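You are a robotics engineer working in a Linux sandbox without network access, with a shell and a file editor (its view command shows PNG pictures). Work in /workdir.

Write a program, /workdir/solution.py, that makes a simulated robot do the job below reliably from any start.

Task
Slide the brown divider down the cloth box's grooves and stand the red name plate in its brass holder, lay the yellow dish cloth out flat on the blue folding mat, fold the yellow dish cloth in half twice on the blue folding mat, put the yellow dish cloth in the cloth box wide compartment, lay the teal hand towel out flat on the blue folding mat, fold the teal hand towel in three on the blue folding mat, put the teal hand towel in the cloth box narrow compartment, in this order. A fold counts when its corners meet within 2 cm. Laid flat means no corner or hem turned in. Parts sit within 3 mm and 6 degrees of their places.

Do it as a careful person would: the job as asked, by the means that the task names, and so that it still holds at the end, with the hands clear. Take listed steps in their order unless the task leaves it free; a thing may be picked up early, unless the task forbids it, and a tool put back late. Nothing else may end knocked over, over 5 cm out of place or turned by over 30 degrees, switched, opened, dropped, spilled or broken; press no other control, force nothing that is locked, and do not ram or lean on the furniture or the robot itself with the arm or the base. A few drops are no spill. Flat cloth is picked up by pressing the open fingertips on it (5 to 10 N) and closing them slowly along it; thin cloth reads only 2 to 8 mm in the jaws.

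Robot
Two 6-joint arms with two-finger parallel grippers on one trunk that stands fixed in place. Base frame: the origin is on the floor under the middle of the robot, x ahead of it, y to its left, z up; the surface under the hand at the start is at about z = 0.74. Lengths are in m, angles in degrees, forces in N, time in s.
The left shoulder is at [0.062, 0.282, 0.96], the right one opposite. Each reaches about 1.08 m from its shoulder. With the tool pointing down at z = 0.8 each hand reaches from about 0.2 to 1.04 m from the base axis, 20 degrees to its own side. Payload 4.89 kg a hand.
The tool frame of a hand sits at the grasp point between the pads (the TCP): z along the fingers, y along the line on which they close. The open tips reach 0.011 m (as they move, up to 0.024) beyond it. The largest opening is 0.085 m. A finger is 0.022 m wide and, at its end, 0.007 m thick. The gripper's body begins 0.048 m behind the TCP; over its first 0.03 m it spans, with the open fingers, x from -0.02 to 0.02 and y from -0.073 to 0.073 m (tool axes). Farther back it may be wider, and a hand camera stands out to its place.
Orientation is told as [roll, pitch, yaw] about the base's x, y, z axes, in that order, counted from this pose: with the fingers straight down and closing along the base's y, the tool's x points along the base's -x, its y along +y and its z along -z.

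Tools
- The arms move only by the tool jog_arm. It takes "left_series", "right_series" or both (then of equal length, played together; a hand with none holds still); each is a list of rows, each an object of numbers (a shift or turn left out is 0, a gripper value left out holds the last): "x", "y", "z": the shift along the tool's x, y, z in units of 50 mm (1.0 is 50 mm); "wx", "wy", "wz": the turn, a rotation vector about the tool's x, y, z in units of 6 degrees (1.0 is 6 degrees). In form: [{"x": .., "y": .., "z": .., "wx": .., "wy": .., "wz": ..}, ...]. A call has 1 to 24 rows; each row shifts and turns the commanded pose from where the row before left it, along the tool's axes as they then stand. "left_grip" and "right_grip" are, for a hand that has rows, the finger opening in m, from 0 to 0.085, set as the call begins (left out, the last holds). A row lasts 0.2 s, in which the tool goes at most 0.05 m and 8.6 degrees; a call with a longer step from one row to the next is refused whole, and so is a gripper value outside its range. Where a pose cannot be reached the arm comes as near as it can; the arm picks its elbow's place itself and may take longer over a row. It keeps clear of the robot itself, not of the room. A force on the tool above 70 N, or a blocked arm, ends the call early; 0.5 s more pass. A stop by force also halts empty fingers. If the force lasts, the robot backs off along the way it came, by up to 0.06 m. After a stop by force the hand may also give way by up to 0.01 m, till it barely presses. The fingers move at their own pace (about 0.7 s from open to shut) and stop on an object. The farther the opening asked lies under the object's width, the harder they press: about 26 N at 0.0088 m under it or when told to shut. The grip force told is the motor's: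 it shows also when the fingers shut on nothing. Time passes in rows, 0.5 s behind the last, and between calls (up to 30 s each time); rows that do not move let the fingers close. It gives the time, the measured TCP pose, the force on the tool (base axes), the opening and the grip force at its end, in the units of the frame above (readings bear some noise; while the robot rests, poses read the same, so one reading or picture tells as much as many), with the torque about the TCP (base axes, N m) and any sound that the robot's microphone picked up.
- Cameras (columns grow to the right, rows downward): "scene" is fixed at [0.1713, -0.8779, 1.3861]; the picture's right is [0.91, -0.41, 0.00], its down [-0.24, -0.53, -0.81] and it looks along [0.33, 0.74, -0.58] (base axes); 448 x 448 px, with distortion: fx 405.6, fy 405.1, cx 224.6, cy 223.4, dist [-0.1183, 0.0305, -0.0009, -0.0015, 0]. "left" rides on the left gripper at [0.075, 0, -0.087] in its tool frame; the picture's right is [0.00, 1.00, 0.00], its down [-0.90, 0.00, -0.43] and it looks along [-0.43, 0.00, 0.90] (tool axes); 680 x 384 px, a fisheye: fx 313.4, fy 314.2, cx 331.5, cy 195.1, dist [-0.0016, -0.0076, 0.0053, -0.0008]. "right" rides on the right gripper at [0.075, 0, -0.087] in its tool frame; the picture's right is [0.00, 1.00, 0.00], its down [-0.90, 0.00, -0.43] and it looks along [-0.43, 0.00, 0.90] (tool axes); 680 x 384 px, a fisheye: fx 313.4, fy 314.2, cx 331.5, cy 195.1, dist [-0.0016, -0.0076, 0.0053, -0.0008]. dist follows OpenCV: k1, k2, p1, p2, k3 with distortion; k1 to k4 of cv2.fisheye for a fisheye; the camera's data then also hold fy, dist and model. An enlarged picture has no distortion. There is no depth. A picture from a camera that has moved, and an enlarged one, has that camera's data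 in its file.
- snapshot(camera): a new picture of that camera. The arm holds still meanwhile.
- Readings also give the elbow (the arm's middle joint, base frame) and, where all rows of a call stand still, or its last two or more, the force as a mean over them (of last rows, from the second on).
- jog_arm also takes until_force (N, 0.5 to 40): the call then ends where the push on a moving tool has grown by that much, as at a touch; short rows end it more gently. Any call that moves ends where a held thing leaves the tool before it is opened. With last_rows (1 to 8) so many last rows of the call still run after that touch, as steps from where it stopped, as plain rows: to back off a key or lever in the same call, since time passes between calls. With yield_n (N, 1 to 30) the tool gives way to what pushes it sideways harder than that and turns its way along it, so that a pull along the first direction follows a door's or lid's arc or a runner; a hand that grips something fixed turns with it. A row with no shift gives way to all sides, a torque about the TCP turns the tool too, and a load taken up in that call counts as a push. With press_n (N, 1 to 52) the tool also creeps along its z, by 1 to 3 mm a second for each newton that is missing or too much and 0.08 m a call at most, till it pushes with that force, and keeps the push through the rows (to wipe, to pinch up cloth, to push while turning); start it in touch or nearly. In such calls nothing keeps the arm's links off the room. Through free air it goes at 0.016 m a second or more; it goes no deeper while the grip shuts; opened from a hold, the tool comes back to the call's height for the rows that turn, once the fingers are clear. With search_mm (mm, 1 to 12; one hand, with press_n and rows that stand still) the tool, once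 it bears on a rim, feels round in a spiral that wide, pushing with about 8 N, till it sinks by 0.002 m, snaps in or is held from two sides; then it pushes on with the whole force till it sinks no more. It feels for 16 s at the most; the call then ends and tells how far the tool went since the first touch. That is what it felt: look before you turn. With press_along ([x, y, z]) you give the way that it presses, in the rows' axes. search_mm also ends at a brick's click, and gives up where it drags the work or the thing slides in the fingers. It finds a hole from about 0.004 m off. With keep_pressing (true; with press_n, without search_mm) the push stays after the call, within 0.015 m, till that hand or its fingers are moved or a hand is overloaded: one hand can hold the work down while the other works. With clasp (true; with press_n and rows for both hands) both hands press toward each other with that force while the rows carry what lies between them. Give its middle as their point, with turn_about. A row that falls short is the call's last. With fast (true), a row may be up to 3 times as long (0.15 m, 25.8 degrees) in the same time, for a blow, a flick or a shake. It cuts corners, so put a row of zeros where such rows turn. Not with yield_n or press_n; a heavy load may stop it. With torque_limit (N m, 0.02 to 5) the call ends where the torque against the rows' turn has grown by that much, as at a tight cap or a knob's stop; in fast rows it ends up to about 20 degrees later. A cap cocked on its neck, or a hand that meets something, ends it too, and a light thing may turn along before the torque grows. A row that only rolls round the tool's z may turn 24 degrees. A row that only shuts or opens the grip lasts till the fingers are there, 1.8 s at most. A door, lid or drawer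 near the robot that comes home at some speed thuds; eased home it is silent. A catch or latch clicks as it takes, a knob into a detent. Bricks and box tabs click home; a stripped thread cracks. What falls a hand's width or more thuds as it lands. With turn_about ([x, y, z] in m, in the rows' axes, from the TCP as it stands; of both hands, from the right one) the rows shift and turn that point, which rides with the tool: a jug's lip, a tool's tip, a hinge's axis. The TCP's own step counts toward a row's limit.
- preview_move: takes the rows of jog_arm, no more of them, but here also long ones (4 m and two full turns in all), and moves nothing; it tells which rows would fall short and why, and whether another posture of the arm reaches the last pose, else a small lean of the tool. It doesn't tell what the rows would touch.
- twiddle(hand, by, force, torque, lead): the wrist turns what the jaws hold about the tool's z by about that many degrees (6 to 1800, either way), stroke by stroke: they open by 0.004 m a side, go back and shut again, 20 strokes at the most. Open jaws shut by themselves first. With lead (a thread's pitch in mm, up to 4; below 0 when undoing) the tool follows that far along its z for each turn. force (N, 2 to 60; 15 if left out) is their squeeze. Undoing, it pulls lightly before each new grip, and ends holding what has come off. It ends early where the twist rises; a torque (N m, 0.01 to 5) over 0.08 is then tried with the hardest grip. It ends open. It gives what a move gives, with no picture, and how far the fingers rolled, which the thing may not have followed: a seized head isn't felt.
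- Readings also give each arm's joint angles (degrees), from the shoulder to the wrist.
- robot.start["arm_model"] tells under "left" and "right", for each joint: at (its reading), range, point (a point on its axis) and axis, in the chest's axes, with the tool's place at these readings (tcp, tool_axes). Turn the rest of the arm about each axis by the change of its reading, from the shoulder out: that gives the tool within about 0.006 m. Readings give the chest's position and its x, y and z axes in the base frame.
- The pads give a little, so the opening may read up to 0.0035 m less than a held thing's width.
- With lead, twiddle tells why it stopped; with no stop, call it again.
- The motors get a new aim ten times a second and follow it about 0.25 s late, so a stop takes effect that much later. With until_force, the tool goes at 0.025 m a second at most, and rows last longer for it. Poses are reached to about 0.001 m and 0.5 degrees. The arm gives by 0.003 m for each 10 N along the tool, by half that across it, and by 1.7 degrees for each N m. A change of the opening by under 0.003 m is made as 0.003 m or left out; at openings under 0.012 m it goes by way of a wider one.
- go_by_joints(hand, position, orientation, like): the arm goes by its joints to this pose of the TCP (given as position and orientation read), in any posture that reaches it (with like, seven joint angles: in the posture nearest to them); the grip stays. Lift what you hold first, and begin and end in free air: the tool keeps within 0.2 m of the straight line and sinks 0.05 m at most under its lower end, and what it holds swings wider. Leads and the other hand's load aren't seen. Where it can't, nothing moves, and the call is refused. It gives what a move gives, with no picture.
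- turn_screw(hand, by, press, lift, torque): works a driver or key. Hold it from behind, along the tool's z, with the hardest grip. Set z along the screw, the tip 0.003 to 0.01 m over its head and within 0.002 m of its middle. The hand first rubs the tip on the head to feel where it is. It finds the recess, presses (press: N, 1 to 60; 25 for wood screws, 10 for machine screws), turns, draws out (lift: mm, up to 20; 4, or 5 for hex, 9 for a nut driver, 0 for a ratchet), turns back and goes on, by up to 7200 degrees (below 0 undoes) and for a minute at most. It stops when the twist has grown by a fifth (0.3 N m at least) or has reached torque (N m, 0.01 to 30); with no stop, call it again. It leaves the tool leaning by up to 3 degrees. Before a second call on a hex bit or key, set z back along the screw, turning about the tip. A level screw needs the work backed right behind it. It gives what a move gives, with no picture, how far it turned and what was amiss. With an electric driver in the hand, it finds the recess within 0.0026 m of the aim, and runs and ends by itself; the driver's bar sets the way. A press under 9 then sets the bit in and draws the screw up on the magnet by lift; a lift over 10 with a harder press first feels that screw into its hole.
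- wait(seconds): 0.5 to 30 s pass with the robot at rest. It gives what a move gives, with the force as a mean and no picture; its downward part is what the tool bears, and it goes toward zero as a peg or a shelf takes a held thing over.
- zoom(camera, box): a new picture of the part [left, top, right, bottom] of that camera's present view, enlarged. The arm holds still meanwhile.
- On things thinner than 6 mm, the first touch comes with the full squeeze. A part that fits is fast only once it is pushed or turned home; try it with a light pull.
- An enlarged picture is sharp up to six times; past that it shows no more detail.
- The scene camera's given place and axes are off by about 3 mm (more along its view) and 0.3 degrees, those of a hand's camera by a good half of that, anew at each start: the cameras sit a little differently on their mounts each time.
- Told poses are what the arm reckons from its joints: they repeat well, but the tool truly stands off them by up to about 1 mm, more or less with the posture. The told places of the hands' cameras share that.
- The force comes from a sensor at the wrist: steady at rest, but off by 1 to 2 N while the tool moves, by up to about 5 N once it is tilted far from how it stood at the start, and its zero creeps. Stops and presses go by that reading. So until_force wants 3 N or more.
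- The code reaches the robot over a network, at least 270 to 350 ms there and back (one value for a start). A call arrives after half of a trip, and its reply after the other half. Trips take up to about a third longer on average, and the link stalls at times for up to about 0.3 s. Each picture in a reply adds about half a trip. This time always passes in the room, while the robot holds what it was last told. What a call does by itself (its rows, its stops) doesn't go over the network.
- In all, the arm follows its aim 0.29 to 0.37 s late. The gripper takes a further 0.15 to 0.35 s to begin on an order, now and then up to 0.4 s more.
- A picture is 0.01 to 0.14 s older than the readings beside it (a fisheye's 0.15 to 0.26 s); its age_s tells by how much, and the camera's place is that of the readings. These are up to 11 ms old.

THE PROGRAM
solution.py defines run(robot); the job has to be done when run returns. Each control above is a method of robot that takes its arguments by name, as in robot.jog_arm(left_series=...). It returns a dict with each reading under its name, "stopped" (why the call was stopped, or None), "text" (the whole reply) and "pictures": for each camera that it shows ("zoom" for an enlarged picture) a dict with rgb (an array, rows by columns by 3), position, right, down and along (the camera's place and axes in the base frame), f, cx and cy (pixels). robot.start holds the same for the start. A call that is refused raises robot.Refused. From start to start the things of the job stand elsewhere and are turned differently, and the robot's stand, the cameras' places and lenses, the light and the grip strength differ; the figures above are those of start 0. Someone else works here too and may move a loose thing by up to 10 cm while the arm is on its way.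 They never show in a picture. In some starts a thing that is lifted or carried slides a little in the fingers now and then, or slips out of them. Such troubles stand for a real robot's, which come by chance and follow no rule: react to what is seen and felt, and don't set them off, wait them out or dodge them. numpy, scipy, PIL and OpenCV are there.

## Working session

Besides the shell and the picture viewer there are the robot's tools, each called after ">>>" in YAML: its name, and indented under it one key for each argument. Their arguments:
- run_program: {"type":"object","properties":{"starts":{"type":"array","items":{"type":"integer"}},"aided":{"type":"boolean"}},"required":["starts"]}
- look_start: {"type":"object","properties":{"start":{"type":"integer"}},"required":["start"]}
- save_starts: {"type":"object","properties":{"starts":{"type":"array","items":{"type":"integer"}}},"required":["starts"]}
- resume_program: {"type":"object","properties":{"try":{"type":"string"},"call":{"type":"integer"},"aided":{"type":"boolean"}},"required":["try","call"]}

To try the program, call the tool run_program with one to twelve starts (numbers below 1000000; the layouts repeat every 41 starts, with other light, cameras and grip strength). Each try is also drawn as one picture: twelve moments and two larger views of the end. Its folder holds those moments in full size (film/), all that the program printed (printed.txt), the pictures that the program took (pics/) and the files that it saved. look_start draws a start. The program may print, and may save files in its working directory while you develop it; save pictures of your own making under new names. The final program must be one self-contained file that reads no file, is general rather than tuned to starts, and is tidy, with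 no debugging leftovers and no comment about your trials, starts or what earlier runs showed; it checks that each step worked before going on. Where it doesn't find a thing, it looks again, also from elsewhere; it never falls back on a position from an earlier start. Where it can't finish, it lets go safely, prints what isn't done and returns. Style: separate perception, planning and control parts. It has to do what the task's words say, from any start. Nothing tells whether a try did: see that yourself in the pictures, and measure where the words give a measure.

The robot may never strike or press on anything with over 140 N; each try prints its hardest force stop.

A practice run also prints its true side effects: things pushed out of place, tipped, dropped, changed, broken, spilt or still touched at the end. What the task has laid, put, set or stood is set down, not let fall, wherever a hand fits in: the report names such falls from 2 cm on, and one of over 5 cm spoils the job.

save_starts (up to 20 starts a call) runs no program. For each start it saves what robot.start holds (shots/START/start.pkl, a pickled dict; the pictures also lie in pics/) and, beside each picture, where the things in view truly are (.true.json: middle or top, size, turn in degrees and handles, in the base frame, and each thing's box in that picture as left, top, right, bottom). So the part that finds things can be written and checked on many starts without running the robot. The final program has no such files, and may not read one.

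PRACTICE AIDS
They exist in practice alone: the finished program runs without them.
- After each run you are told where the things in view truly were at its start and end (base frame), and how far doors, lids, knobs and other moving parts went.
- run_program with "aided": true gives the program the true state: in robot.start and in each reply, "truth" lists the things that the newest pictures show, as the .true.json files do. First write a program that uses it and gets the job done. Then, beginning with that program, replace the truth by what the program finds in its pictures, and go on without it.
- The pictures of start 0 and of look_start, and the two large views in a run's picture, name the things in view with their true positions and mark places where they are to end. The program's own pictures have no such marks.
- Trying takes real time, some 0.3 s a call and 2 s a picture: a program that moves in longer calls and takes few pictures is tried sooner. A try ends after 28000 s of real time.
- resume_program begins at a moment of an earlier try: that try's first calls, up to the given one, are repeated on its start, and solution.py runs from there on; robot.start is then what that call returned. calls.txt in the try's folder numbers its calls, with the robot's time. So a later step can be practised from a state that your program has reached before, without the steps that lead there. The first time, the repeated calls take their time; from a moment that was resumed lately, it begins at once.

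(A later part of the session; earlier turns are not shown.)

View /tmp/m.png

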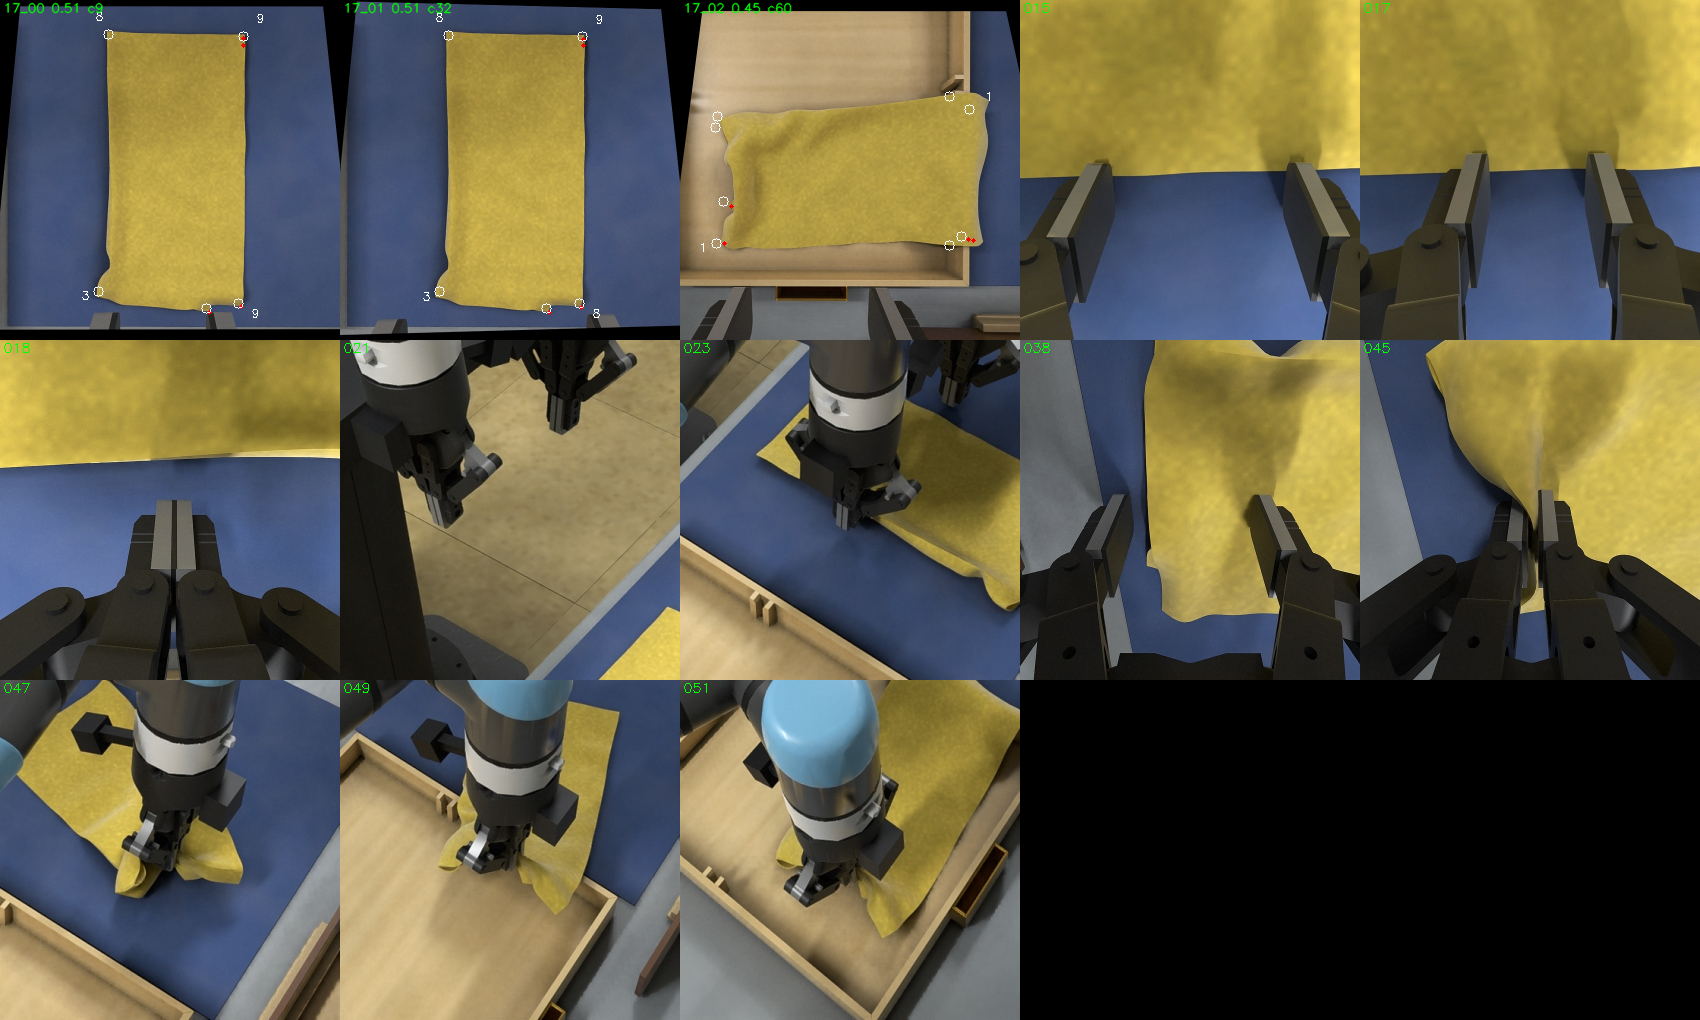

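```bash
cd /workdir && wc -l src/*.py dev/*.py && cat src/00_head.py src/10_camera.py src/12_mat.py
```

```text
   155 src/00_head.py
   104 src/10_camera.py
    29 src/12_mat.py
   199 src/16_cloth.py
   176 src/20_plan_arm.py
   178 src/26_plan_cloth.py
   115 src/30_control.py
    72 src/32_cloth_hands.py
    91 src/42_job_cloth.py
    55 dev/base.py
    20 dev/cam.py
   100 dev/common.py
    21 dev/e1.py
    30 dev/e2.py
    17 dev/e3.py
    26 dev/e4.py
    36 dev/hook.py
    13 dev/jl.py
    38 dev/lab.py
  1119 dev/lib.py
     4 dev/log.py
    40 dev/looks.py
    17 dev/looks2.py
    14 dev/mont.py
    23 dev/pinches.py
    29 dev/rec.py
    43 dev/t10.py
    32 dev/t11.py
    11 dev/t12.py
     6 dev/t13.py
    33 dev/t2.py
    25 dev/t3.py
    37 dev/t4.py
    38 dev/t5.py
    41 dev/t6.py
    25 dev/t7.py
    17 dev/t8.py
    26 dev/t9.py
   111 dev/t_flat.py
    13 dev/tab.py
  3179 total
"""Fit the cloth box with its divider and name plate, then flatten, fold and stow two cloths.

Parts: geometry, perception (pictures -> things), planning (things -> poses),
control (poses -> robot calls) and the job, which looks, acts and checks.
Lengths are in metres, angles in degrees, all in the base frame.
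"""
from dataclasses import dataclass, field, replace
from itertools import combinations, product

import cv2
import numpy as np
from scipy import ndimage
from scipy.optimize import least_squares
from scipy.spatial.transform import Rotation

HANDS = ("left", "right")
SIDE = {"left": 1.0, "right": -1.0}
OTHER = {"left": "right", "right": "left"}

TABLE_Z = 0.740
MAT_Z = TABLE_Z + 0.002
BOX_FLOOR_Z = TABLE_Z + 0.006
TIP_REACH = 0.024                     # shut fingertips beyond the TCP
FINGER_HALF_WIDTH = 0.011
WIDE_OPEN = 0.085
CAMERA_MOUNT = np.array([0.075, 0.0, -0.087])
CAMERA_TILT = 25.5
CAMERA_CLEAR_ROWS = 232               # picture rows that the fingers never cover


class StepFailed(Exception):
    """A step of the job could not be finished."""


# =============================================================================
# Geometry
# =============================================================================

TOOL_DOWN = np.diag([-1.0, 1.0, -1.0])


def unit(v):
    v = np.asarray(v, float)
    return v / max(np.linalg.norm(v), 1e-9)


def distance(a, b):
    return float(np.linalg.norm(np.subtract(a, b)))


def direction(degrees):
    return np.array([np.cos(np.radians(degrees)), np.sin(np.radians(degrees))])


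def bearing(v):
    return float(np.degrees(np.arctan2(v[1], v[0])))


def left_of(v):
    return np.array([-v[1], v[0]])


def wrap(angle, around=0.0, period=360.0):
    return (angle - around + period / 2) % period + around - period / 2


def at_height(xy, z):
    xy = np.asarray(xy, float)[..., :2]
    return np.concatenate([xy, np.full(xy.shape[:-1] + (1,), z)], axis=-1)


def ramp(value, zero, one):
    """0 at `zero`, 1 at `one`, linear in between."""
    return float(np.clip((value - zero) / (one - zero), 0.0, 1.0))


def crossing(first, second):
    """Where two lines, each a point and a direction, meet."""
    normals = np.array([left_of(first[1]), left_of(second[1])])
    return np.linalg.lstsq(normals, [normals[0] @ first[0], normals[1] @ second[0]], rcond=None)[0]


def leaning(lean):
    """The rotation that tips the vertical toward the level vector `lean` (degrees)."""
    return cv2.Rodrigues(np.radians([-lean[1], lean[0], 0.0]))[0]


@dataclass
class Pose:
    """A hand's pose: where its shut fingertips are, where its camera faces, how its wrist leans."""
    tip: np.ndarray
    yaw: float
    lean: np.ndarray = field(default_factory=lambda: np.zeros(2))
    opening: float = 0.0

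    @classmethod
    def from_tool(cls, tcp, axes):
        up = -axes[:, 2]
        lean = unit(up[:2]) * np.degrees(np.arccos(np.clip(up[2], -1, 1)))
        upright = leaning(lean).T @ axes @ TOOL_DOWN
        return cls(tcp + TIP_REACH * axes[:, 2], bearing(upright[:, 0]), lean)

    @property
    def axes(self):
        return leaning(self.lean) @ cv2.Rodrigues(np.radians([0.0, 0.0, self.yaw]))[0] @ TOOL_DOWN

    @property
    def tcp(self):
        return self.tip - TIP_REACH * self.axes[:, 2]

    def shifted(self, xy=(0.0, 0.0), z=0.0):
        return replace(self, tip=self.tip + [xy[0], xy[1], z])

    def at(self, z):
        return replace(self, tip=at_height(self.tip, z))

    def toward(self, other, share):
        return Pose(self.tip + share * (other.tip - self.tip),
                    self.yaw + share * (other.yaw - self.yaw),
                    self.lean + share * (other.lean - self.lean), other.opening)


@dataclass
class Rect:
    """A level rectangle; size[0] runs along `yaw`."""
    centre: np.ndarray
    size: np.ndarray
    yaw: float

    @classmethod
    def around(cls, points):
        """The smallest rectangle round the points, its first axis nearest to the base's x."""
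        centre, size, angle = cv2.minAreaRect(np.float32(points))
        yaw = wrap(angle, period=90.0)
        swapped = round((angle - yaw) / 90.0) % 2
        return cls(np.array(centre), np.array(size[::-1] if swapped else size), yaw)

    @property
    def axes(self):
        return np.array([direction(self.yaw), direction(self.yaw + 90.0)])

    def world(self, local):
        return self.centre + np.asarray(local, float) @ self.axes

    def local(self, world):
        return (np.asarray(world, float)[..., :2] - self.centre) @ self.axes.T

    def corners(self, margin=0.0):
        """Counter-clockwise, from the near right one."""
        return self.world(np.array([[-1, -1], [1, -1], [1, 1], [-1, 1]]) * (self.size / 2 + margin))

    def overhang(self, points):
        """How far each point lies outside (negative: inside)."""
        return np.max(np.abs(self.local(points)) - self.size / 2, axis=-1)


# =============================================================================
# Perception: cameras and colours
# =============================================================================

MAT_CHROMA = np.array([-0.18, 0.35])  # log(R/G), log(B/G) under neutral light


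class Picture:
    """A hand camera's picture with its calibration and the colour cast to take off it."""

    def __init__(self, data, cast=(0.0, 0.0)):
        self.data = data
        self.position = np.asarray(data["position"], float)
        self.axes = np.array([data["right"], data["down"], data["along"]], float)
        self.focal = np.array([data["f"], data.get("fy", data["f"])])
        self.middle = np.array([data["cx"], data["cy"]])
        self.fisheye = data.get("model") == "fisheye"
        gain = np.exp([-cast[0], 0.0, -cast[1]])
        self.rgb = ((np.asarray(data["rgb"]) + 2.0) * gain).astype(np.float32)

    def project(self, points):
        seen = (np.asarray(points, float) - self.position) @ self.axes.T
        if self.fisheye:
            radius = np.hypot(seen[..., 0], seen[..., 1]) + 1e-12
            angle = np.arctan2(radius, seen[..., 2])
            scale = angle * np.polyval([*self.data["dist"][::-1], 1.0], angle ** 2) / radius
        else:
            scale = 1.0 / np.maximum(seen[..., 2], 1e-6)
        return self.middle + self.focal * seen[..., :2] * scale[..., None]

    def sample(self, points):
        """The colours at a 2-D array of points; zero where the picture does not show them."""
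        pixels = self.project(points).astype(np.float32)
        return cv2.remap(self.rgb, pixels[..., 0], pixels[..., 1], cv2.INTER_LINEAR)


class Raster:
    """A metric grid on a level plane: rows along x, columns along y."""

    def __init__(self, points, step, margin=0.0):
        points = np.asarray(points, float)[:, :2]
        self.origin, self.step = points.min(axis=0) - margin, step
        self.shape = tuple(np.ceil((np.ptp(points, axis=0) + 2 * margin) / step).astype(int))
        self.xy = self.origin + step * np.stack(np.indices(self.shape), axis=-1)

    def view(self, picture, z):
        return picture.sample(at_height(self.xy, z))

    def read(self, image, xy):
        cells = (np.asarray(xy, float) - self.origin) / self.step
        return ndimage.map_coordinates(np.float32(image), np.moveaxis(cells, -1, 0), order=1, mode="nearest")

    def disc(self, diameter):
        width = 2 * int(round(diameter / self.step / 2)) + 1
        return cv2.getStructuringElement(cv2.MORPH_ELLIPSE, (width, width))

    def blob(self, mask, thinnest, least_area):
        """The largest patch of the mask that is nowhere too thin, holes filled; or None."""
        mask = cv2.morphologyEx(np.uint8(mask), cv2.MORPH_OPEN, self.disc(thinnest))
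        count, labels, stats, _ = cv2.connectedComponentsWithStats(mask)
        areas = stats[1:, cv2.CC_STAT_AREA] * self.step ** 2
        if count < 2 or areas.max() < least_area:
            return None
        return ndimage.binary_fill_holes(labels == 1 + areas.argmax())

    def outline(self, mask, spacing=0.001):
        """The mask's border, counter-clockwise in even steps."""
        borders, _ = cv2.findContours(np.uint8(mask), cv2.RETR_EXTERNAL, cv2.CHAIN_APPROX_NONE)
        ring = self.origin + self.step * max(borders, key=len)[:, 0, ::-1]
        if cv2.contourArea(np.float32(ring), oriented=True) < 0:
            ring = ring[::-1]
        ring = ndimage.gaussian_filter1d(ring, 1.0, axis=0, mode="wrap")
        ring = np.vstack([ring, ring[:1]])
        run = np.r_[0.0, np.cumsum(np.linalg.norm(np.diff(ring, axis=0), axis=1))]
        marks = np.arange(0.0, run[-1], spacing)
        return np.column_stack([np.interp(marks, run, ring[:, k]) for k in (0, 1)])


def chroma(rgb, blur=1.0):
    """log(R/G) and log(B/G): colour without brightness."""
    logs = np.log((cv2.GaussianBlur(rgb, (0, 0), blur) if blur else rgb) + 0.5)
    return logs[..., 0] - logs[..., 1], logs[..., 2] - logs[..., 1]


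def is_blue(red, blue):
    return (blue > 0.18) & (red < -0.03) & (red > -0.45)


def is_yellow(red, blue):
    return (blue < -0.42) & (red < 0.1 - 0.25 * blue)


def is_yellowish(red, blue):
    return (blue < -0.22) & (red < 0.15 - 0.25 * blue)


def is_teal(red, blue):
    return (red < -0.35) & (blue < 0.1)


def is_tealish(red, blue):
    return (red < -0.2 - 0.5 * np.maximum(blue, 0.0)) & (blue < 0.14)


# =============================================================================
# Perception: the mat
# =============================================================================

TABLE_AREA = np.array([[0.2, -0.85], [1.15, 0.75]])


def find_mat(pictures):
    """The mat as a Rect, from the picture that shows most of it; or None."""
    raster = Raster(TABLE_AREA, 0.002)
    blobs = [raster.blob(is_blue(*chroma(raster.view(p, MAT_Z))), 0.008, 0.06) for p in pictures]
    blobs = [b for b in blobs if b is not None]
    if not blobs:
        return None
    blob = max(blobs, key=np.sum)
    mat = Rect.around(raster.xy[blob])
    return mat if blob.sum() * raster.step ** 2 > 0.85 * mat.size.prod() else None


def colour_cast(picture, mat):
    """What the camera adds to the chroma, told from the mat's blue."""
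    raster = Raster(mat.corners(-0.03), 0.004)
    red, blue = chroma(raster.view(picture, MAT_Z))
    seen = is_blue(red, blue)
    if seen.sum() < 200:
        return np.zeros(2)
    return np.array([np.median(red[seen]), np.median(blue[seen])]) - MAT_CHROMA
```

```bash
cd /workdir && cat src/16_cloth.py src/20_plan_arm.py
```

```text
# =============================================================================
# Perception: cloth
# =============================================================================

@dataclass(frozen=True)
class Cloth:
    name: str
    side: float
    sure_colour: object
    edge_colour: object


DISH_CLOTH = Cloth("yellow dish cloth", 0.284, is_yellow, is_yellowish)
HAND_TOWEL = Cloth("teal hand towel", 0.245, is_teal, is_tealish)


def cloth_mask(cloth, raster, image):
    """Where the cloth is in a top view; or None."""
    colours = chroma(image)
    sure = cv2.morphologyEx(np.uint8(cloth.sure_colour(*colours)), cv2.MORPH_CLOSE, raster.disc(0.003))
    core = raster.blob(sure, 0.008, 0.002)
    if core is None:
        return None
    near = cv2.dilate(np.uint8(core), raster.disc(0.014)) > 0
    return raster.blob(core | (near & cloth.edge_colour(*colours)), 0.0015, 0.002)


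def weave(image, mask):
    """The cloth's fine pattern at even contrast, zero off the cloth."""
    inside = np.float32(cv2.erode(np.uint8(mask), np.ones((5, 5), np.uint8)))

    def smooth(values, sigma):
        return cv2.GaussianBlur(values * inside, (0, 0), sigma) / (cv2.GaussianBlur(inside, (0, 0), sigma) + 1e-4)

    shade = np.log(image.sum(axis=2) + 10.0)
    detail = smooth(shade, 0.9) - smooth(shade, 3.0)
    return inside * detail / np.sqrt(smooth(detail ** 2, 3.0) + 1e-7)


def height_map(raster, pictures, images, masks, z):
    """The cloth's height over the plane z at each cell of the first view, by a plane sweep."""
    weaves = [weave(image, mask) for image, mask in zip(images, masks)]
    heights = np.arange(-0.006, 0.062, 0.001)
    eye = pictures[0].position
    agreement = []
    for height in heights:
        total, squares = weaves[0].copy(), weaves[0] ** 2
        for picture, pattern in zip(pictures[1:], weaves[1:]):
            other = picture.position
            shrink, grow = 1 - height / (eye[2] - z), 1 / (1 - height / (other[2] - z))
            corner = other[:2] + (eye[:2] + (raster.origin - eye[:2]) * shrink - other[:2]) * grow
            row, column = (corner - raster.origin) / raster.step
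            warp = np.array([[shrink * grow, 0, column], [0, shrink * grow, row]])
            moved = cv2.warpAffine(pattern, warp, raster.shape[::-1], flags=cv2.INTER_CUBIC | cv2.WARP_INVERSE_MAP)
            total += moved
            squares += moved ** 2
        agreement.append(cv2.GaussianBlur(total ** 2 - squares, (0, 0), 0.003 / raster.step))
    best = cv2.medianBlur(np.uint8(np.argmax(agreement, axis=0)), 7)
    return np.where(masks[0], heights[best], 0.0)


@dataclass
class Vertex:
    """A point where the cloth's outline turns outward."""
    index: int                # along the outline
    point: np.ndarray
    legs: tuple               # the outline's directions from it, ahead and back
    angle: float
    blunt: float              # how far the tip is rounded off
    height: float             # of the cloth just behind it
    bend: float               # how far its legs are from straight

    @property
    def inward(self):
        return unit(self.legs[0] + self.legs[1])

    @property
    def cornerness(self):
        """How much this looks like one of the cloth's own corners, lying free."""
        square = ramp(abs(self.angle - 90.0), 22.0, 8.0) * ramp(self.blunt, 0.004, 0.002)
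        return square * (0.35 + 0.65 * ramp(self.height, 0.016, 0.007))


class ClothShape:
    """A cloth as it lies: outline, heights and the vertices of the outline."""

    def __init__(self, raster, mask, heights, eye, z):
        self.raster, self.mask, self.heights = raster, mask, heights
        self.seen = raster.outline(mask)
        ahead = np.roll(self.seen, -4, axis=0) - np.roll(self.seen, 4, axis=0)
        self.inward = left_of(ahead.T).T / np.linalg.norm(ahead, axis=1, keepdims=True).clip(1e-9)
        rim = raster.read(heights, self.seen + 0.005 * self.inward)
        self.rim = ndimage.median_filter(rim, 11, mode="wrap")
        parallax = 1 - ndimage.gaussian_filter1d(self.rim.clip(0), 4, mode="wrap") / (eye[2] - z)
        self.outline = eye[:2] + (self.seen - eye[:2]) * parallax[:, None]
        self.area = cv2.contourArea(np.float32(self.outline))
        self.centre = raster.xy[mask].mean(axis=0)
        self.bounds = Rect.around(self.outline)
        self.turn = self._turning(10)
        peaks = (self.turn == ndimage.maximum_filter1d(self.turn, 25, mode="wrap")) & (self.turn > 28.0)
        self.vertices = [self._vertex(index) for index in np.flatnonzero(peaks)]

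    def _turning(self, span):
        """Degrees by which the outline turns at each point, outward vertices positive."""
        before = self.seen - np.roll(self.seen, span, axis=0)
        after = np.roll(self.seen, -span, axis=0) - self.seen
        return np.degrees(np.arctan2(np.sum(left_of(before.T).T * after, axis=1), np.sum(before * after, axis=1)))

    def _vertex(self, index):
        legs, bend = [], 0.0
        for way in (1, -1):
            points = self.seen.take(index + way * np.arange(4, 24), axis=0, mode="wrap")
            middle = points.mean(axis=0)
            along = unit(points[10:].mean(axis=0) - points[:10].mean(axis=0))
            bend = max(bend, np.abs((points - middle) @ left_of(along)).max())
            legs.append((middle, along))
        (_, ahead), (_, back) = legs
        apex = crossing(*legs)
        behind = self.mask & (np.linalg.norm(self.raster.xy - self.seen[index], axis=-1) < 0.03)
        return Vertex(index, self.outline[index], (ahead, back), abs(wrap(bearing(back) - bearing(ahead))),
                      float(np.linalg.norm(self.seen - apex, axis=1).min()),
                      float(np.percentile(self.heights[behind], 70)), bend)

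    def edge_end(self, vertex, way):
        """Steps from a vertex to where the outline next kinks, in or out."""
        turn = self.turn.take(vertex.index + way * np.arange(len(self.seen) // 2), mode="wrap")
        kinks = np.flatnonzero((turn[15:] > 28.0) | (turn[15:] < -22.0)) + 15
        if not len(kinks):
            return len(turn)
        return int(kinks[0] + np.argmax(np.sign(turn[kinks[0]]) * turn[kinks[0]:kinks[0] + 14]))


class Sheet:
    """The four straight sides that best fit an outline. Side k runs from corner k to corner k + 1."""

    def __init__(self, outline):
        self.outline = outline
        bounds = Rect.around(outline)
        self.corners = bounds.corners()
        for _ in range(2):
            lines = [self._line(side, 0.4 * bounds.size.min()) for side in range(4)]
            self.corners = np.array([crossing(lines[k - 1], lines[k]) for k in range(4)])
        self.centre = self.corners.mean(axis=0)
        self.lengths = np.linalg.norm(np.roll(self.corners, -1, axis=0) - self.corners, axis=1)

    def ends(self, side):
        return self.corners[side % 4], self.corners[(side + 1) % 4]

    def inward(self, side):
        start, end = self.ends(side)
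        return left_of(unit(end - start))

    def side_facing(self, way):
        return min(range(4), key=lambda side: self.inward(side) @ way)

    def _line(self, side, band):
        start, end = self.ends(side)
        share = (self.outline - start) @ (end - start) / max(distance(start, end) ** 2, 1e-9)
        points = self.outline[(np.abs(share - 0.5) < 0.42) & ((self.outline - start) @ self.inward(side) < band)]
        if len(points) < 5:
            return start, end - start
        line = cv2.fitLine(np.float32(1000 * points), cv2.DIST_HUBER, 0, 0.01, 0.001).ravel()
        return line[2:] / 1000.0, line[:2]

    def missing(self, points):
        """How far each point lies outside the cloth."""
        border = np.float32(self.outline)
        return np.array([-cv2.pointPolygonTest(border, tuple(map(float, point)), True) for point in points])

    @property
    def corner_dents(self):
        return self.missing(self.corners)

    @property
    def side_dents(self):
        return np.array([self.missing(np.linspace(*self.ends(side), 31)[3:-3]).max() for side in range(4)])


def measure_cloth(cloth, pictures, region, z):
    """The ClothShape in a region seen from several places; or None if a view lacks it."""
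    coarse = Raster(region, 0.002)
    found = cloth_mask(cloth, coarse, coarse.view(pictures[0], z))
    if found is None:
        return None
    raster = Raster(coarse.xy[found], 0.0007, margin=0.025)
    images = [raster.view(picture, z) for picture in pictures]
    masks = [cloth_mask(cloth, raster, image) for image in images]
    if any(mask is None for mask in masks):
        return None
    return ClothShape(raster, masks[0], height_map(raster, pictures, images, masks, z), pictures[0].position, z)


def spot_cloth(cloth, picture, mat):
    """The rough outline of a cloth anywhere on the table; or None."""
    raster = Raster(mat.world([[-mat.size[0] / 2 - 0.01, -0.6], [0.42, 0.58]]), 0.002)
    mask = cloth_mask(cloth, raster, raster.view(picture, MAT_Z + 0.005))
    return None if mask is None else raster.outline(mask, 0.005)


# =============================================================================
# Planning: reach, clearance and viewpoints
# =============================================================================

ARM_BASE = {"left": np.array([0.06, 0.42, 0.96]), "right": np.array([0.06, -0.42, 0.96])}
UPPER_ARM, FOREARM = 0.425, 0.392
WRIST_ACROSS, WRIST_AHEAD, WRIST_TO_TCP = 0.127, 0.100, 0.242
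WRIST_RANGE, MOST_FIRST_LEAN = 168.0, 19.0
HAND_CLEARANCE, ROOM_CLEARANCE = 0.022, 0.003


def arm_plane(hand, pose):
    """The bearing of the arm's plane, and the distance and height of the forearm's end in it."""
    fingers = pose.axes[:, 2]
    wrist = pose.tip - (TIP_REACH + WRIST_TO_TCP) * fingers - ARM_BASE[hand]
    span = max(np.hypot(wrist[0], wrist[1]), 1.01 * WRIST_ACROSS)
    azimuth = bearing(wrist) + SIDE[hand] * np.degrees(np.arcsin(WRIST_ACROSS / span))
    ahead = unit([-fingers[2], fingers[:2] @ direction(azimuth)])
    return azimuth, np.array([np.sqrt(span ** 2 - WRIST_ACROSS ** 2), wrist[2]]) - WRIST_AHEAD * ahead


def spare_reach(hand, pose):
    """How much farther the arm could stretch at this pose."""
    return UPPER_ARM + FOREARM - np.linalg.norm(arm_plane(hand, pose)[1])


def sideways(pose, way):
    """The part of a level vector along which the hand can lean with both fingertips staying level."""
    return direction(pose.yaw) * np.clip(2.0 * direction(pose.yaw) @ way, -1.0, 1.0)


def within_reach(hand, pose, spare=0.015, level=False):
    """The pose, leaning toward the shoulder as far as the arm needs."""
    home = unit((ARM_BASE[hand] - pose.tip)[:2])
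    home = sideways(pose, home) if level else home
    for _ in range(50):
        if spare_reach(hand, pose) >= spare:
            break
        pose = replace(pose, lean=pose.lean + home)
    return pose


@dataclass
class Obstacle:
    footprint: Rect
    top: float


def hand_spheres(hand, pose):
    """Centres and radii of spheres that cover the fingers, gripper, camera, wrist and forearm."""
    half = pose.opening / 2
    parts = [(0, 0, z, 0.041) for z in (-0.095, -0.135, -0.175, -0.22, -0.262)] + [(0.081, 0, -0.1, 0.03)]
    for side in (1, -1):
        parts += [(0, side * (half + 0.002), 0.015, 0.009), (0, side * (half + 0.004), -0.004, 0.012),
                  (0, side * (half + 0.02), -0.027, 0.016), (0, side * (0.046 + 0.2 * half), -0.061, 0.019)]
    parts = np.array(parts)
    azimuth, end = arm_plane(hand, pose)
    length = np.linalg.norm(end)
    along = (length ** 2 + UPPER_ARM ** 2 - FOREARM ** 2) / (2 * length)
    elbow = along * unit(end) + np.sqrt(max(UPPER_ARM ** 2 - along ** 2, 0.0)) * left_of(unit(end))
    elbow, end = (ARM_BASE[hand] + at_height(point[0] * direction(azimuth), point[1]) for point in (elbow, end))
    bend = end + at_height(WRIST_ACROSS * direction(azimuth - 90.0 * SIDE[hand]), 0.0)
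    wrist = pose.tcp - WRIST_TO_TCP * pose.axes[:, 2]
    links = np.vstack([(wrist + bend) / 2, np.linspace(1.15 * bend - 0.15 * end, end, 3), np.linspace(end, elbow, 6)[1:]])
    return (np.vstack([pose.tcp + parts[:, :3] @ pose.axes.T, links]),
            np.r_[parts[:, 3], np.full(len(links) - 1, 0.043), 0.06])


def hand_gap(poses):
    """The free space between the two hands."""
    if len(poses) < 2:
        return np.inf
    (first, first_radii), (second, second_radii) = (hand_spheres(h, p) for h, p in poses.items())
    return np.min(np.linalg.norm(first[:, None] - second, axis=2) - first_radii[:, None] - second_radii)


def room_gap(hand, pose, obstacles):
    """The free space between a hand and the nearest obstacle."""
    centres, radii = hand_spheres(hand, pose)
    gap = np.inf
    for obstacle in obstacles:
        outside = np.column_stack([np.abs(obstacle.footprint.local(centres)) - obstacle.footprint.size / 2,
                                   centres[:, 2] - obstacle.top])
        gap = min(gap, np.min(np.linalg.norm(outside.clip(0), axis=1) - radii))
    return gap


def ways_to_follow(hand, track, obstacles):
    """The track as the hand can follow it: with the camera on either side, where that is possible."""
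    track = [within_reach(hand, pose, spare=0.008, level=pose is track[0]) for pose in track]
    azimuths = [arm_plane(hand, pose)[0] for pose in track]
    if any(spare_reach(hand, pose) < 0.0 for pose in track):
        return []
    ways = [[replace(pose, yaw=pose.yaw + turn) for pose in track] for turn in np.arange(-540.0, 541.0, 180.0)]
    return [way for way in ways
            if all(abs(pose.yaw - azimuth) < WRIST_RANGE for pose, azimuth in zip(way, azimuths))
            and all(room_gap(hand, pose, obstacles) >= ROOM_CLEARANCE for pose in way)]


def assign_hands(tracks, obstacles):
    """Give each of one or two tracks of poses a hand, the wrists leaning apart as far as they must.

    Returns the waypoints, each {hand: Pose} in the tracks' order; or None if the hands have no room.
    """
    apart = [unit((first.tip - last.tip)[:2]) for first, last in zip(tracks[0], tracks[-1])]
    options = []
    for hands in (HANDS, HANDS[::-1]):
        if any(SIDE[hands[0]] * way[1] < -0.35 for way in apart):
            continue
        for lean in (0.0, 6.0, 12.0, 18.0) if len(tracks) == 2 else (0.0,):
            ways = [ways_to_follow(hand, [replace(p, lean=p.lean + lean * sideways(p, sign * a))
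                                          for p, a in zip(track, apart)], obstacles)
                    for hand, track, sign in zip(hands, tracks, (1, -1))]
            for choice in product(*ways):
                path = [dict(zip(hands, poses)) for poses in zip(*choice)]
                gap = min(hand_gap(poses) for poses in path)
                tilts = [[distance(p.lean, q.lean) for p, q in zip(way, track)] for way, track in zip(choice, tracks)]
                turn = sum(abs(way[0].yaw) for way in choice)
                if gap >= HAND_CLEARANCE and max(tilt[0] for tilt in tilts) <= MOST_FIRST_LEAN:
                    options.append((sum(3 * tilt[0] + max(tilt) for tilt in tilts) - 100 * min(gap, 0.06) + turn / 200, path))
            if options and options[-1][0] < 4 * lean:
                break
    return min(options, key=lambda option: option[0])[1] if options else None


def route(starts, goals, clear, obstacles):
    """Waypoints from starts to goals, the fingertips above `clear` and the hands apart on the way."""
    def raised(poses, aside=(0.0, 0.0)):
        poses = {hand: pose.at(max(pose.tip[2], clear)) for hand, pose in poses.items()}
        for hand, way in zip(HANDS, aside):
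            if way:
                poses[hand] = replace(poses[hand].shifted((0.0, SIDE[hand] * way)), lean=np.zeros(2))
        return {hand: within_reach(hand, pose, spare=0.004) for hand, pose in poses.items()}

    def margin(poses):
        return min(hand_gap(poses) - HAND_CLEARANCE, *(room_gap(h, p, obstacles) - 0.01 for h, p in poses.items()))

    enough = min(0.005, margin(raised(starts)) - 0.003, margin(raised(goals)) - 0.003)
    options = []
    for aside in ((0.0, 0.0), (0.04, 0.04), (0.0, 0.12), (0.09, 0.09), (0.0, 0.24), (0.15, 0.15), (-0.06, 0.1)):
        stages = [raised(starts), raised(starts, aside), raised(goals, aside), raised(goals)]
        least = min(margin({hand: first[hand].toward(second[hand], share) for hand in HANDS})
                    for first, second, count in zip(stages, stages[1:], (3, 12, 3))
                    for share in np.linspace(0, 1, count))
        options.append((least, stages + [goals]))
        if least >= enough:
            break
    return max(options, key=lambda option: option[0])[1]


def viewpoint(eye, target, yaw=0.0):
    """The pose that puts the camera at `eye`, the target's row amid those clear of the fingers."""
    ahead = direction(yaw)
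    sight = np.degrees(np.arctan2((target - eye)[:2] @ ahead, eye[2] - target[2]))
    pose = Pose(np.zeros(3), yaw, ahead * (CAMERA_TILT - 14.5 - sight))
    return replace(pose, tip=eye + pose.axes @ ([0.0, 0.0, TIP_REACH] - CAMERA_MOUNT))


def stereo_viewpoints(hand, region, z):
    """Three camera places over a region, not in one line, as near to overhead as the arm reaches."""
    target = at_height((region.min(axis=0) + region.max(axis=0)) / 2, z)
    height = float(np.clip(1.32 * np.ptp(region[:, 0]), 0.27, 0.54))
    eye = target + [0.0, 0.0, height]
    offsets = 0.2 * height * np.array([[0, 0, 0], [-0.3, SIDE[hand], 0], [-1, 0.1 * SIDE[hand], 0]])
    home = at_height(unit((ARM_BASE[hand] - eye)[:2]), 0.0)
    for _ in range(60):
        if spare_reach(hand, viewpoint(eye, target)) >= 0.015:
            break
        eye = eye + 0.01 * home
    return [viewpoint(eye + offset, target) for offset in offsets]


def parking_pose(hand, mat):
    return Pose(at_height(mat.world([-0.2, 0.3 * SIDE[hand]]), TABLE_Z + 0.26), 0.0)
```

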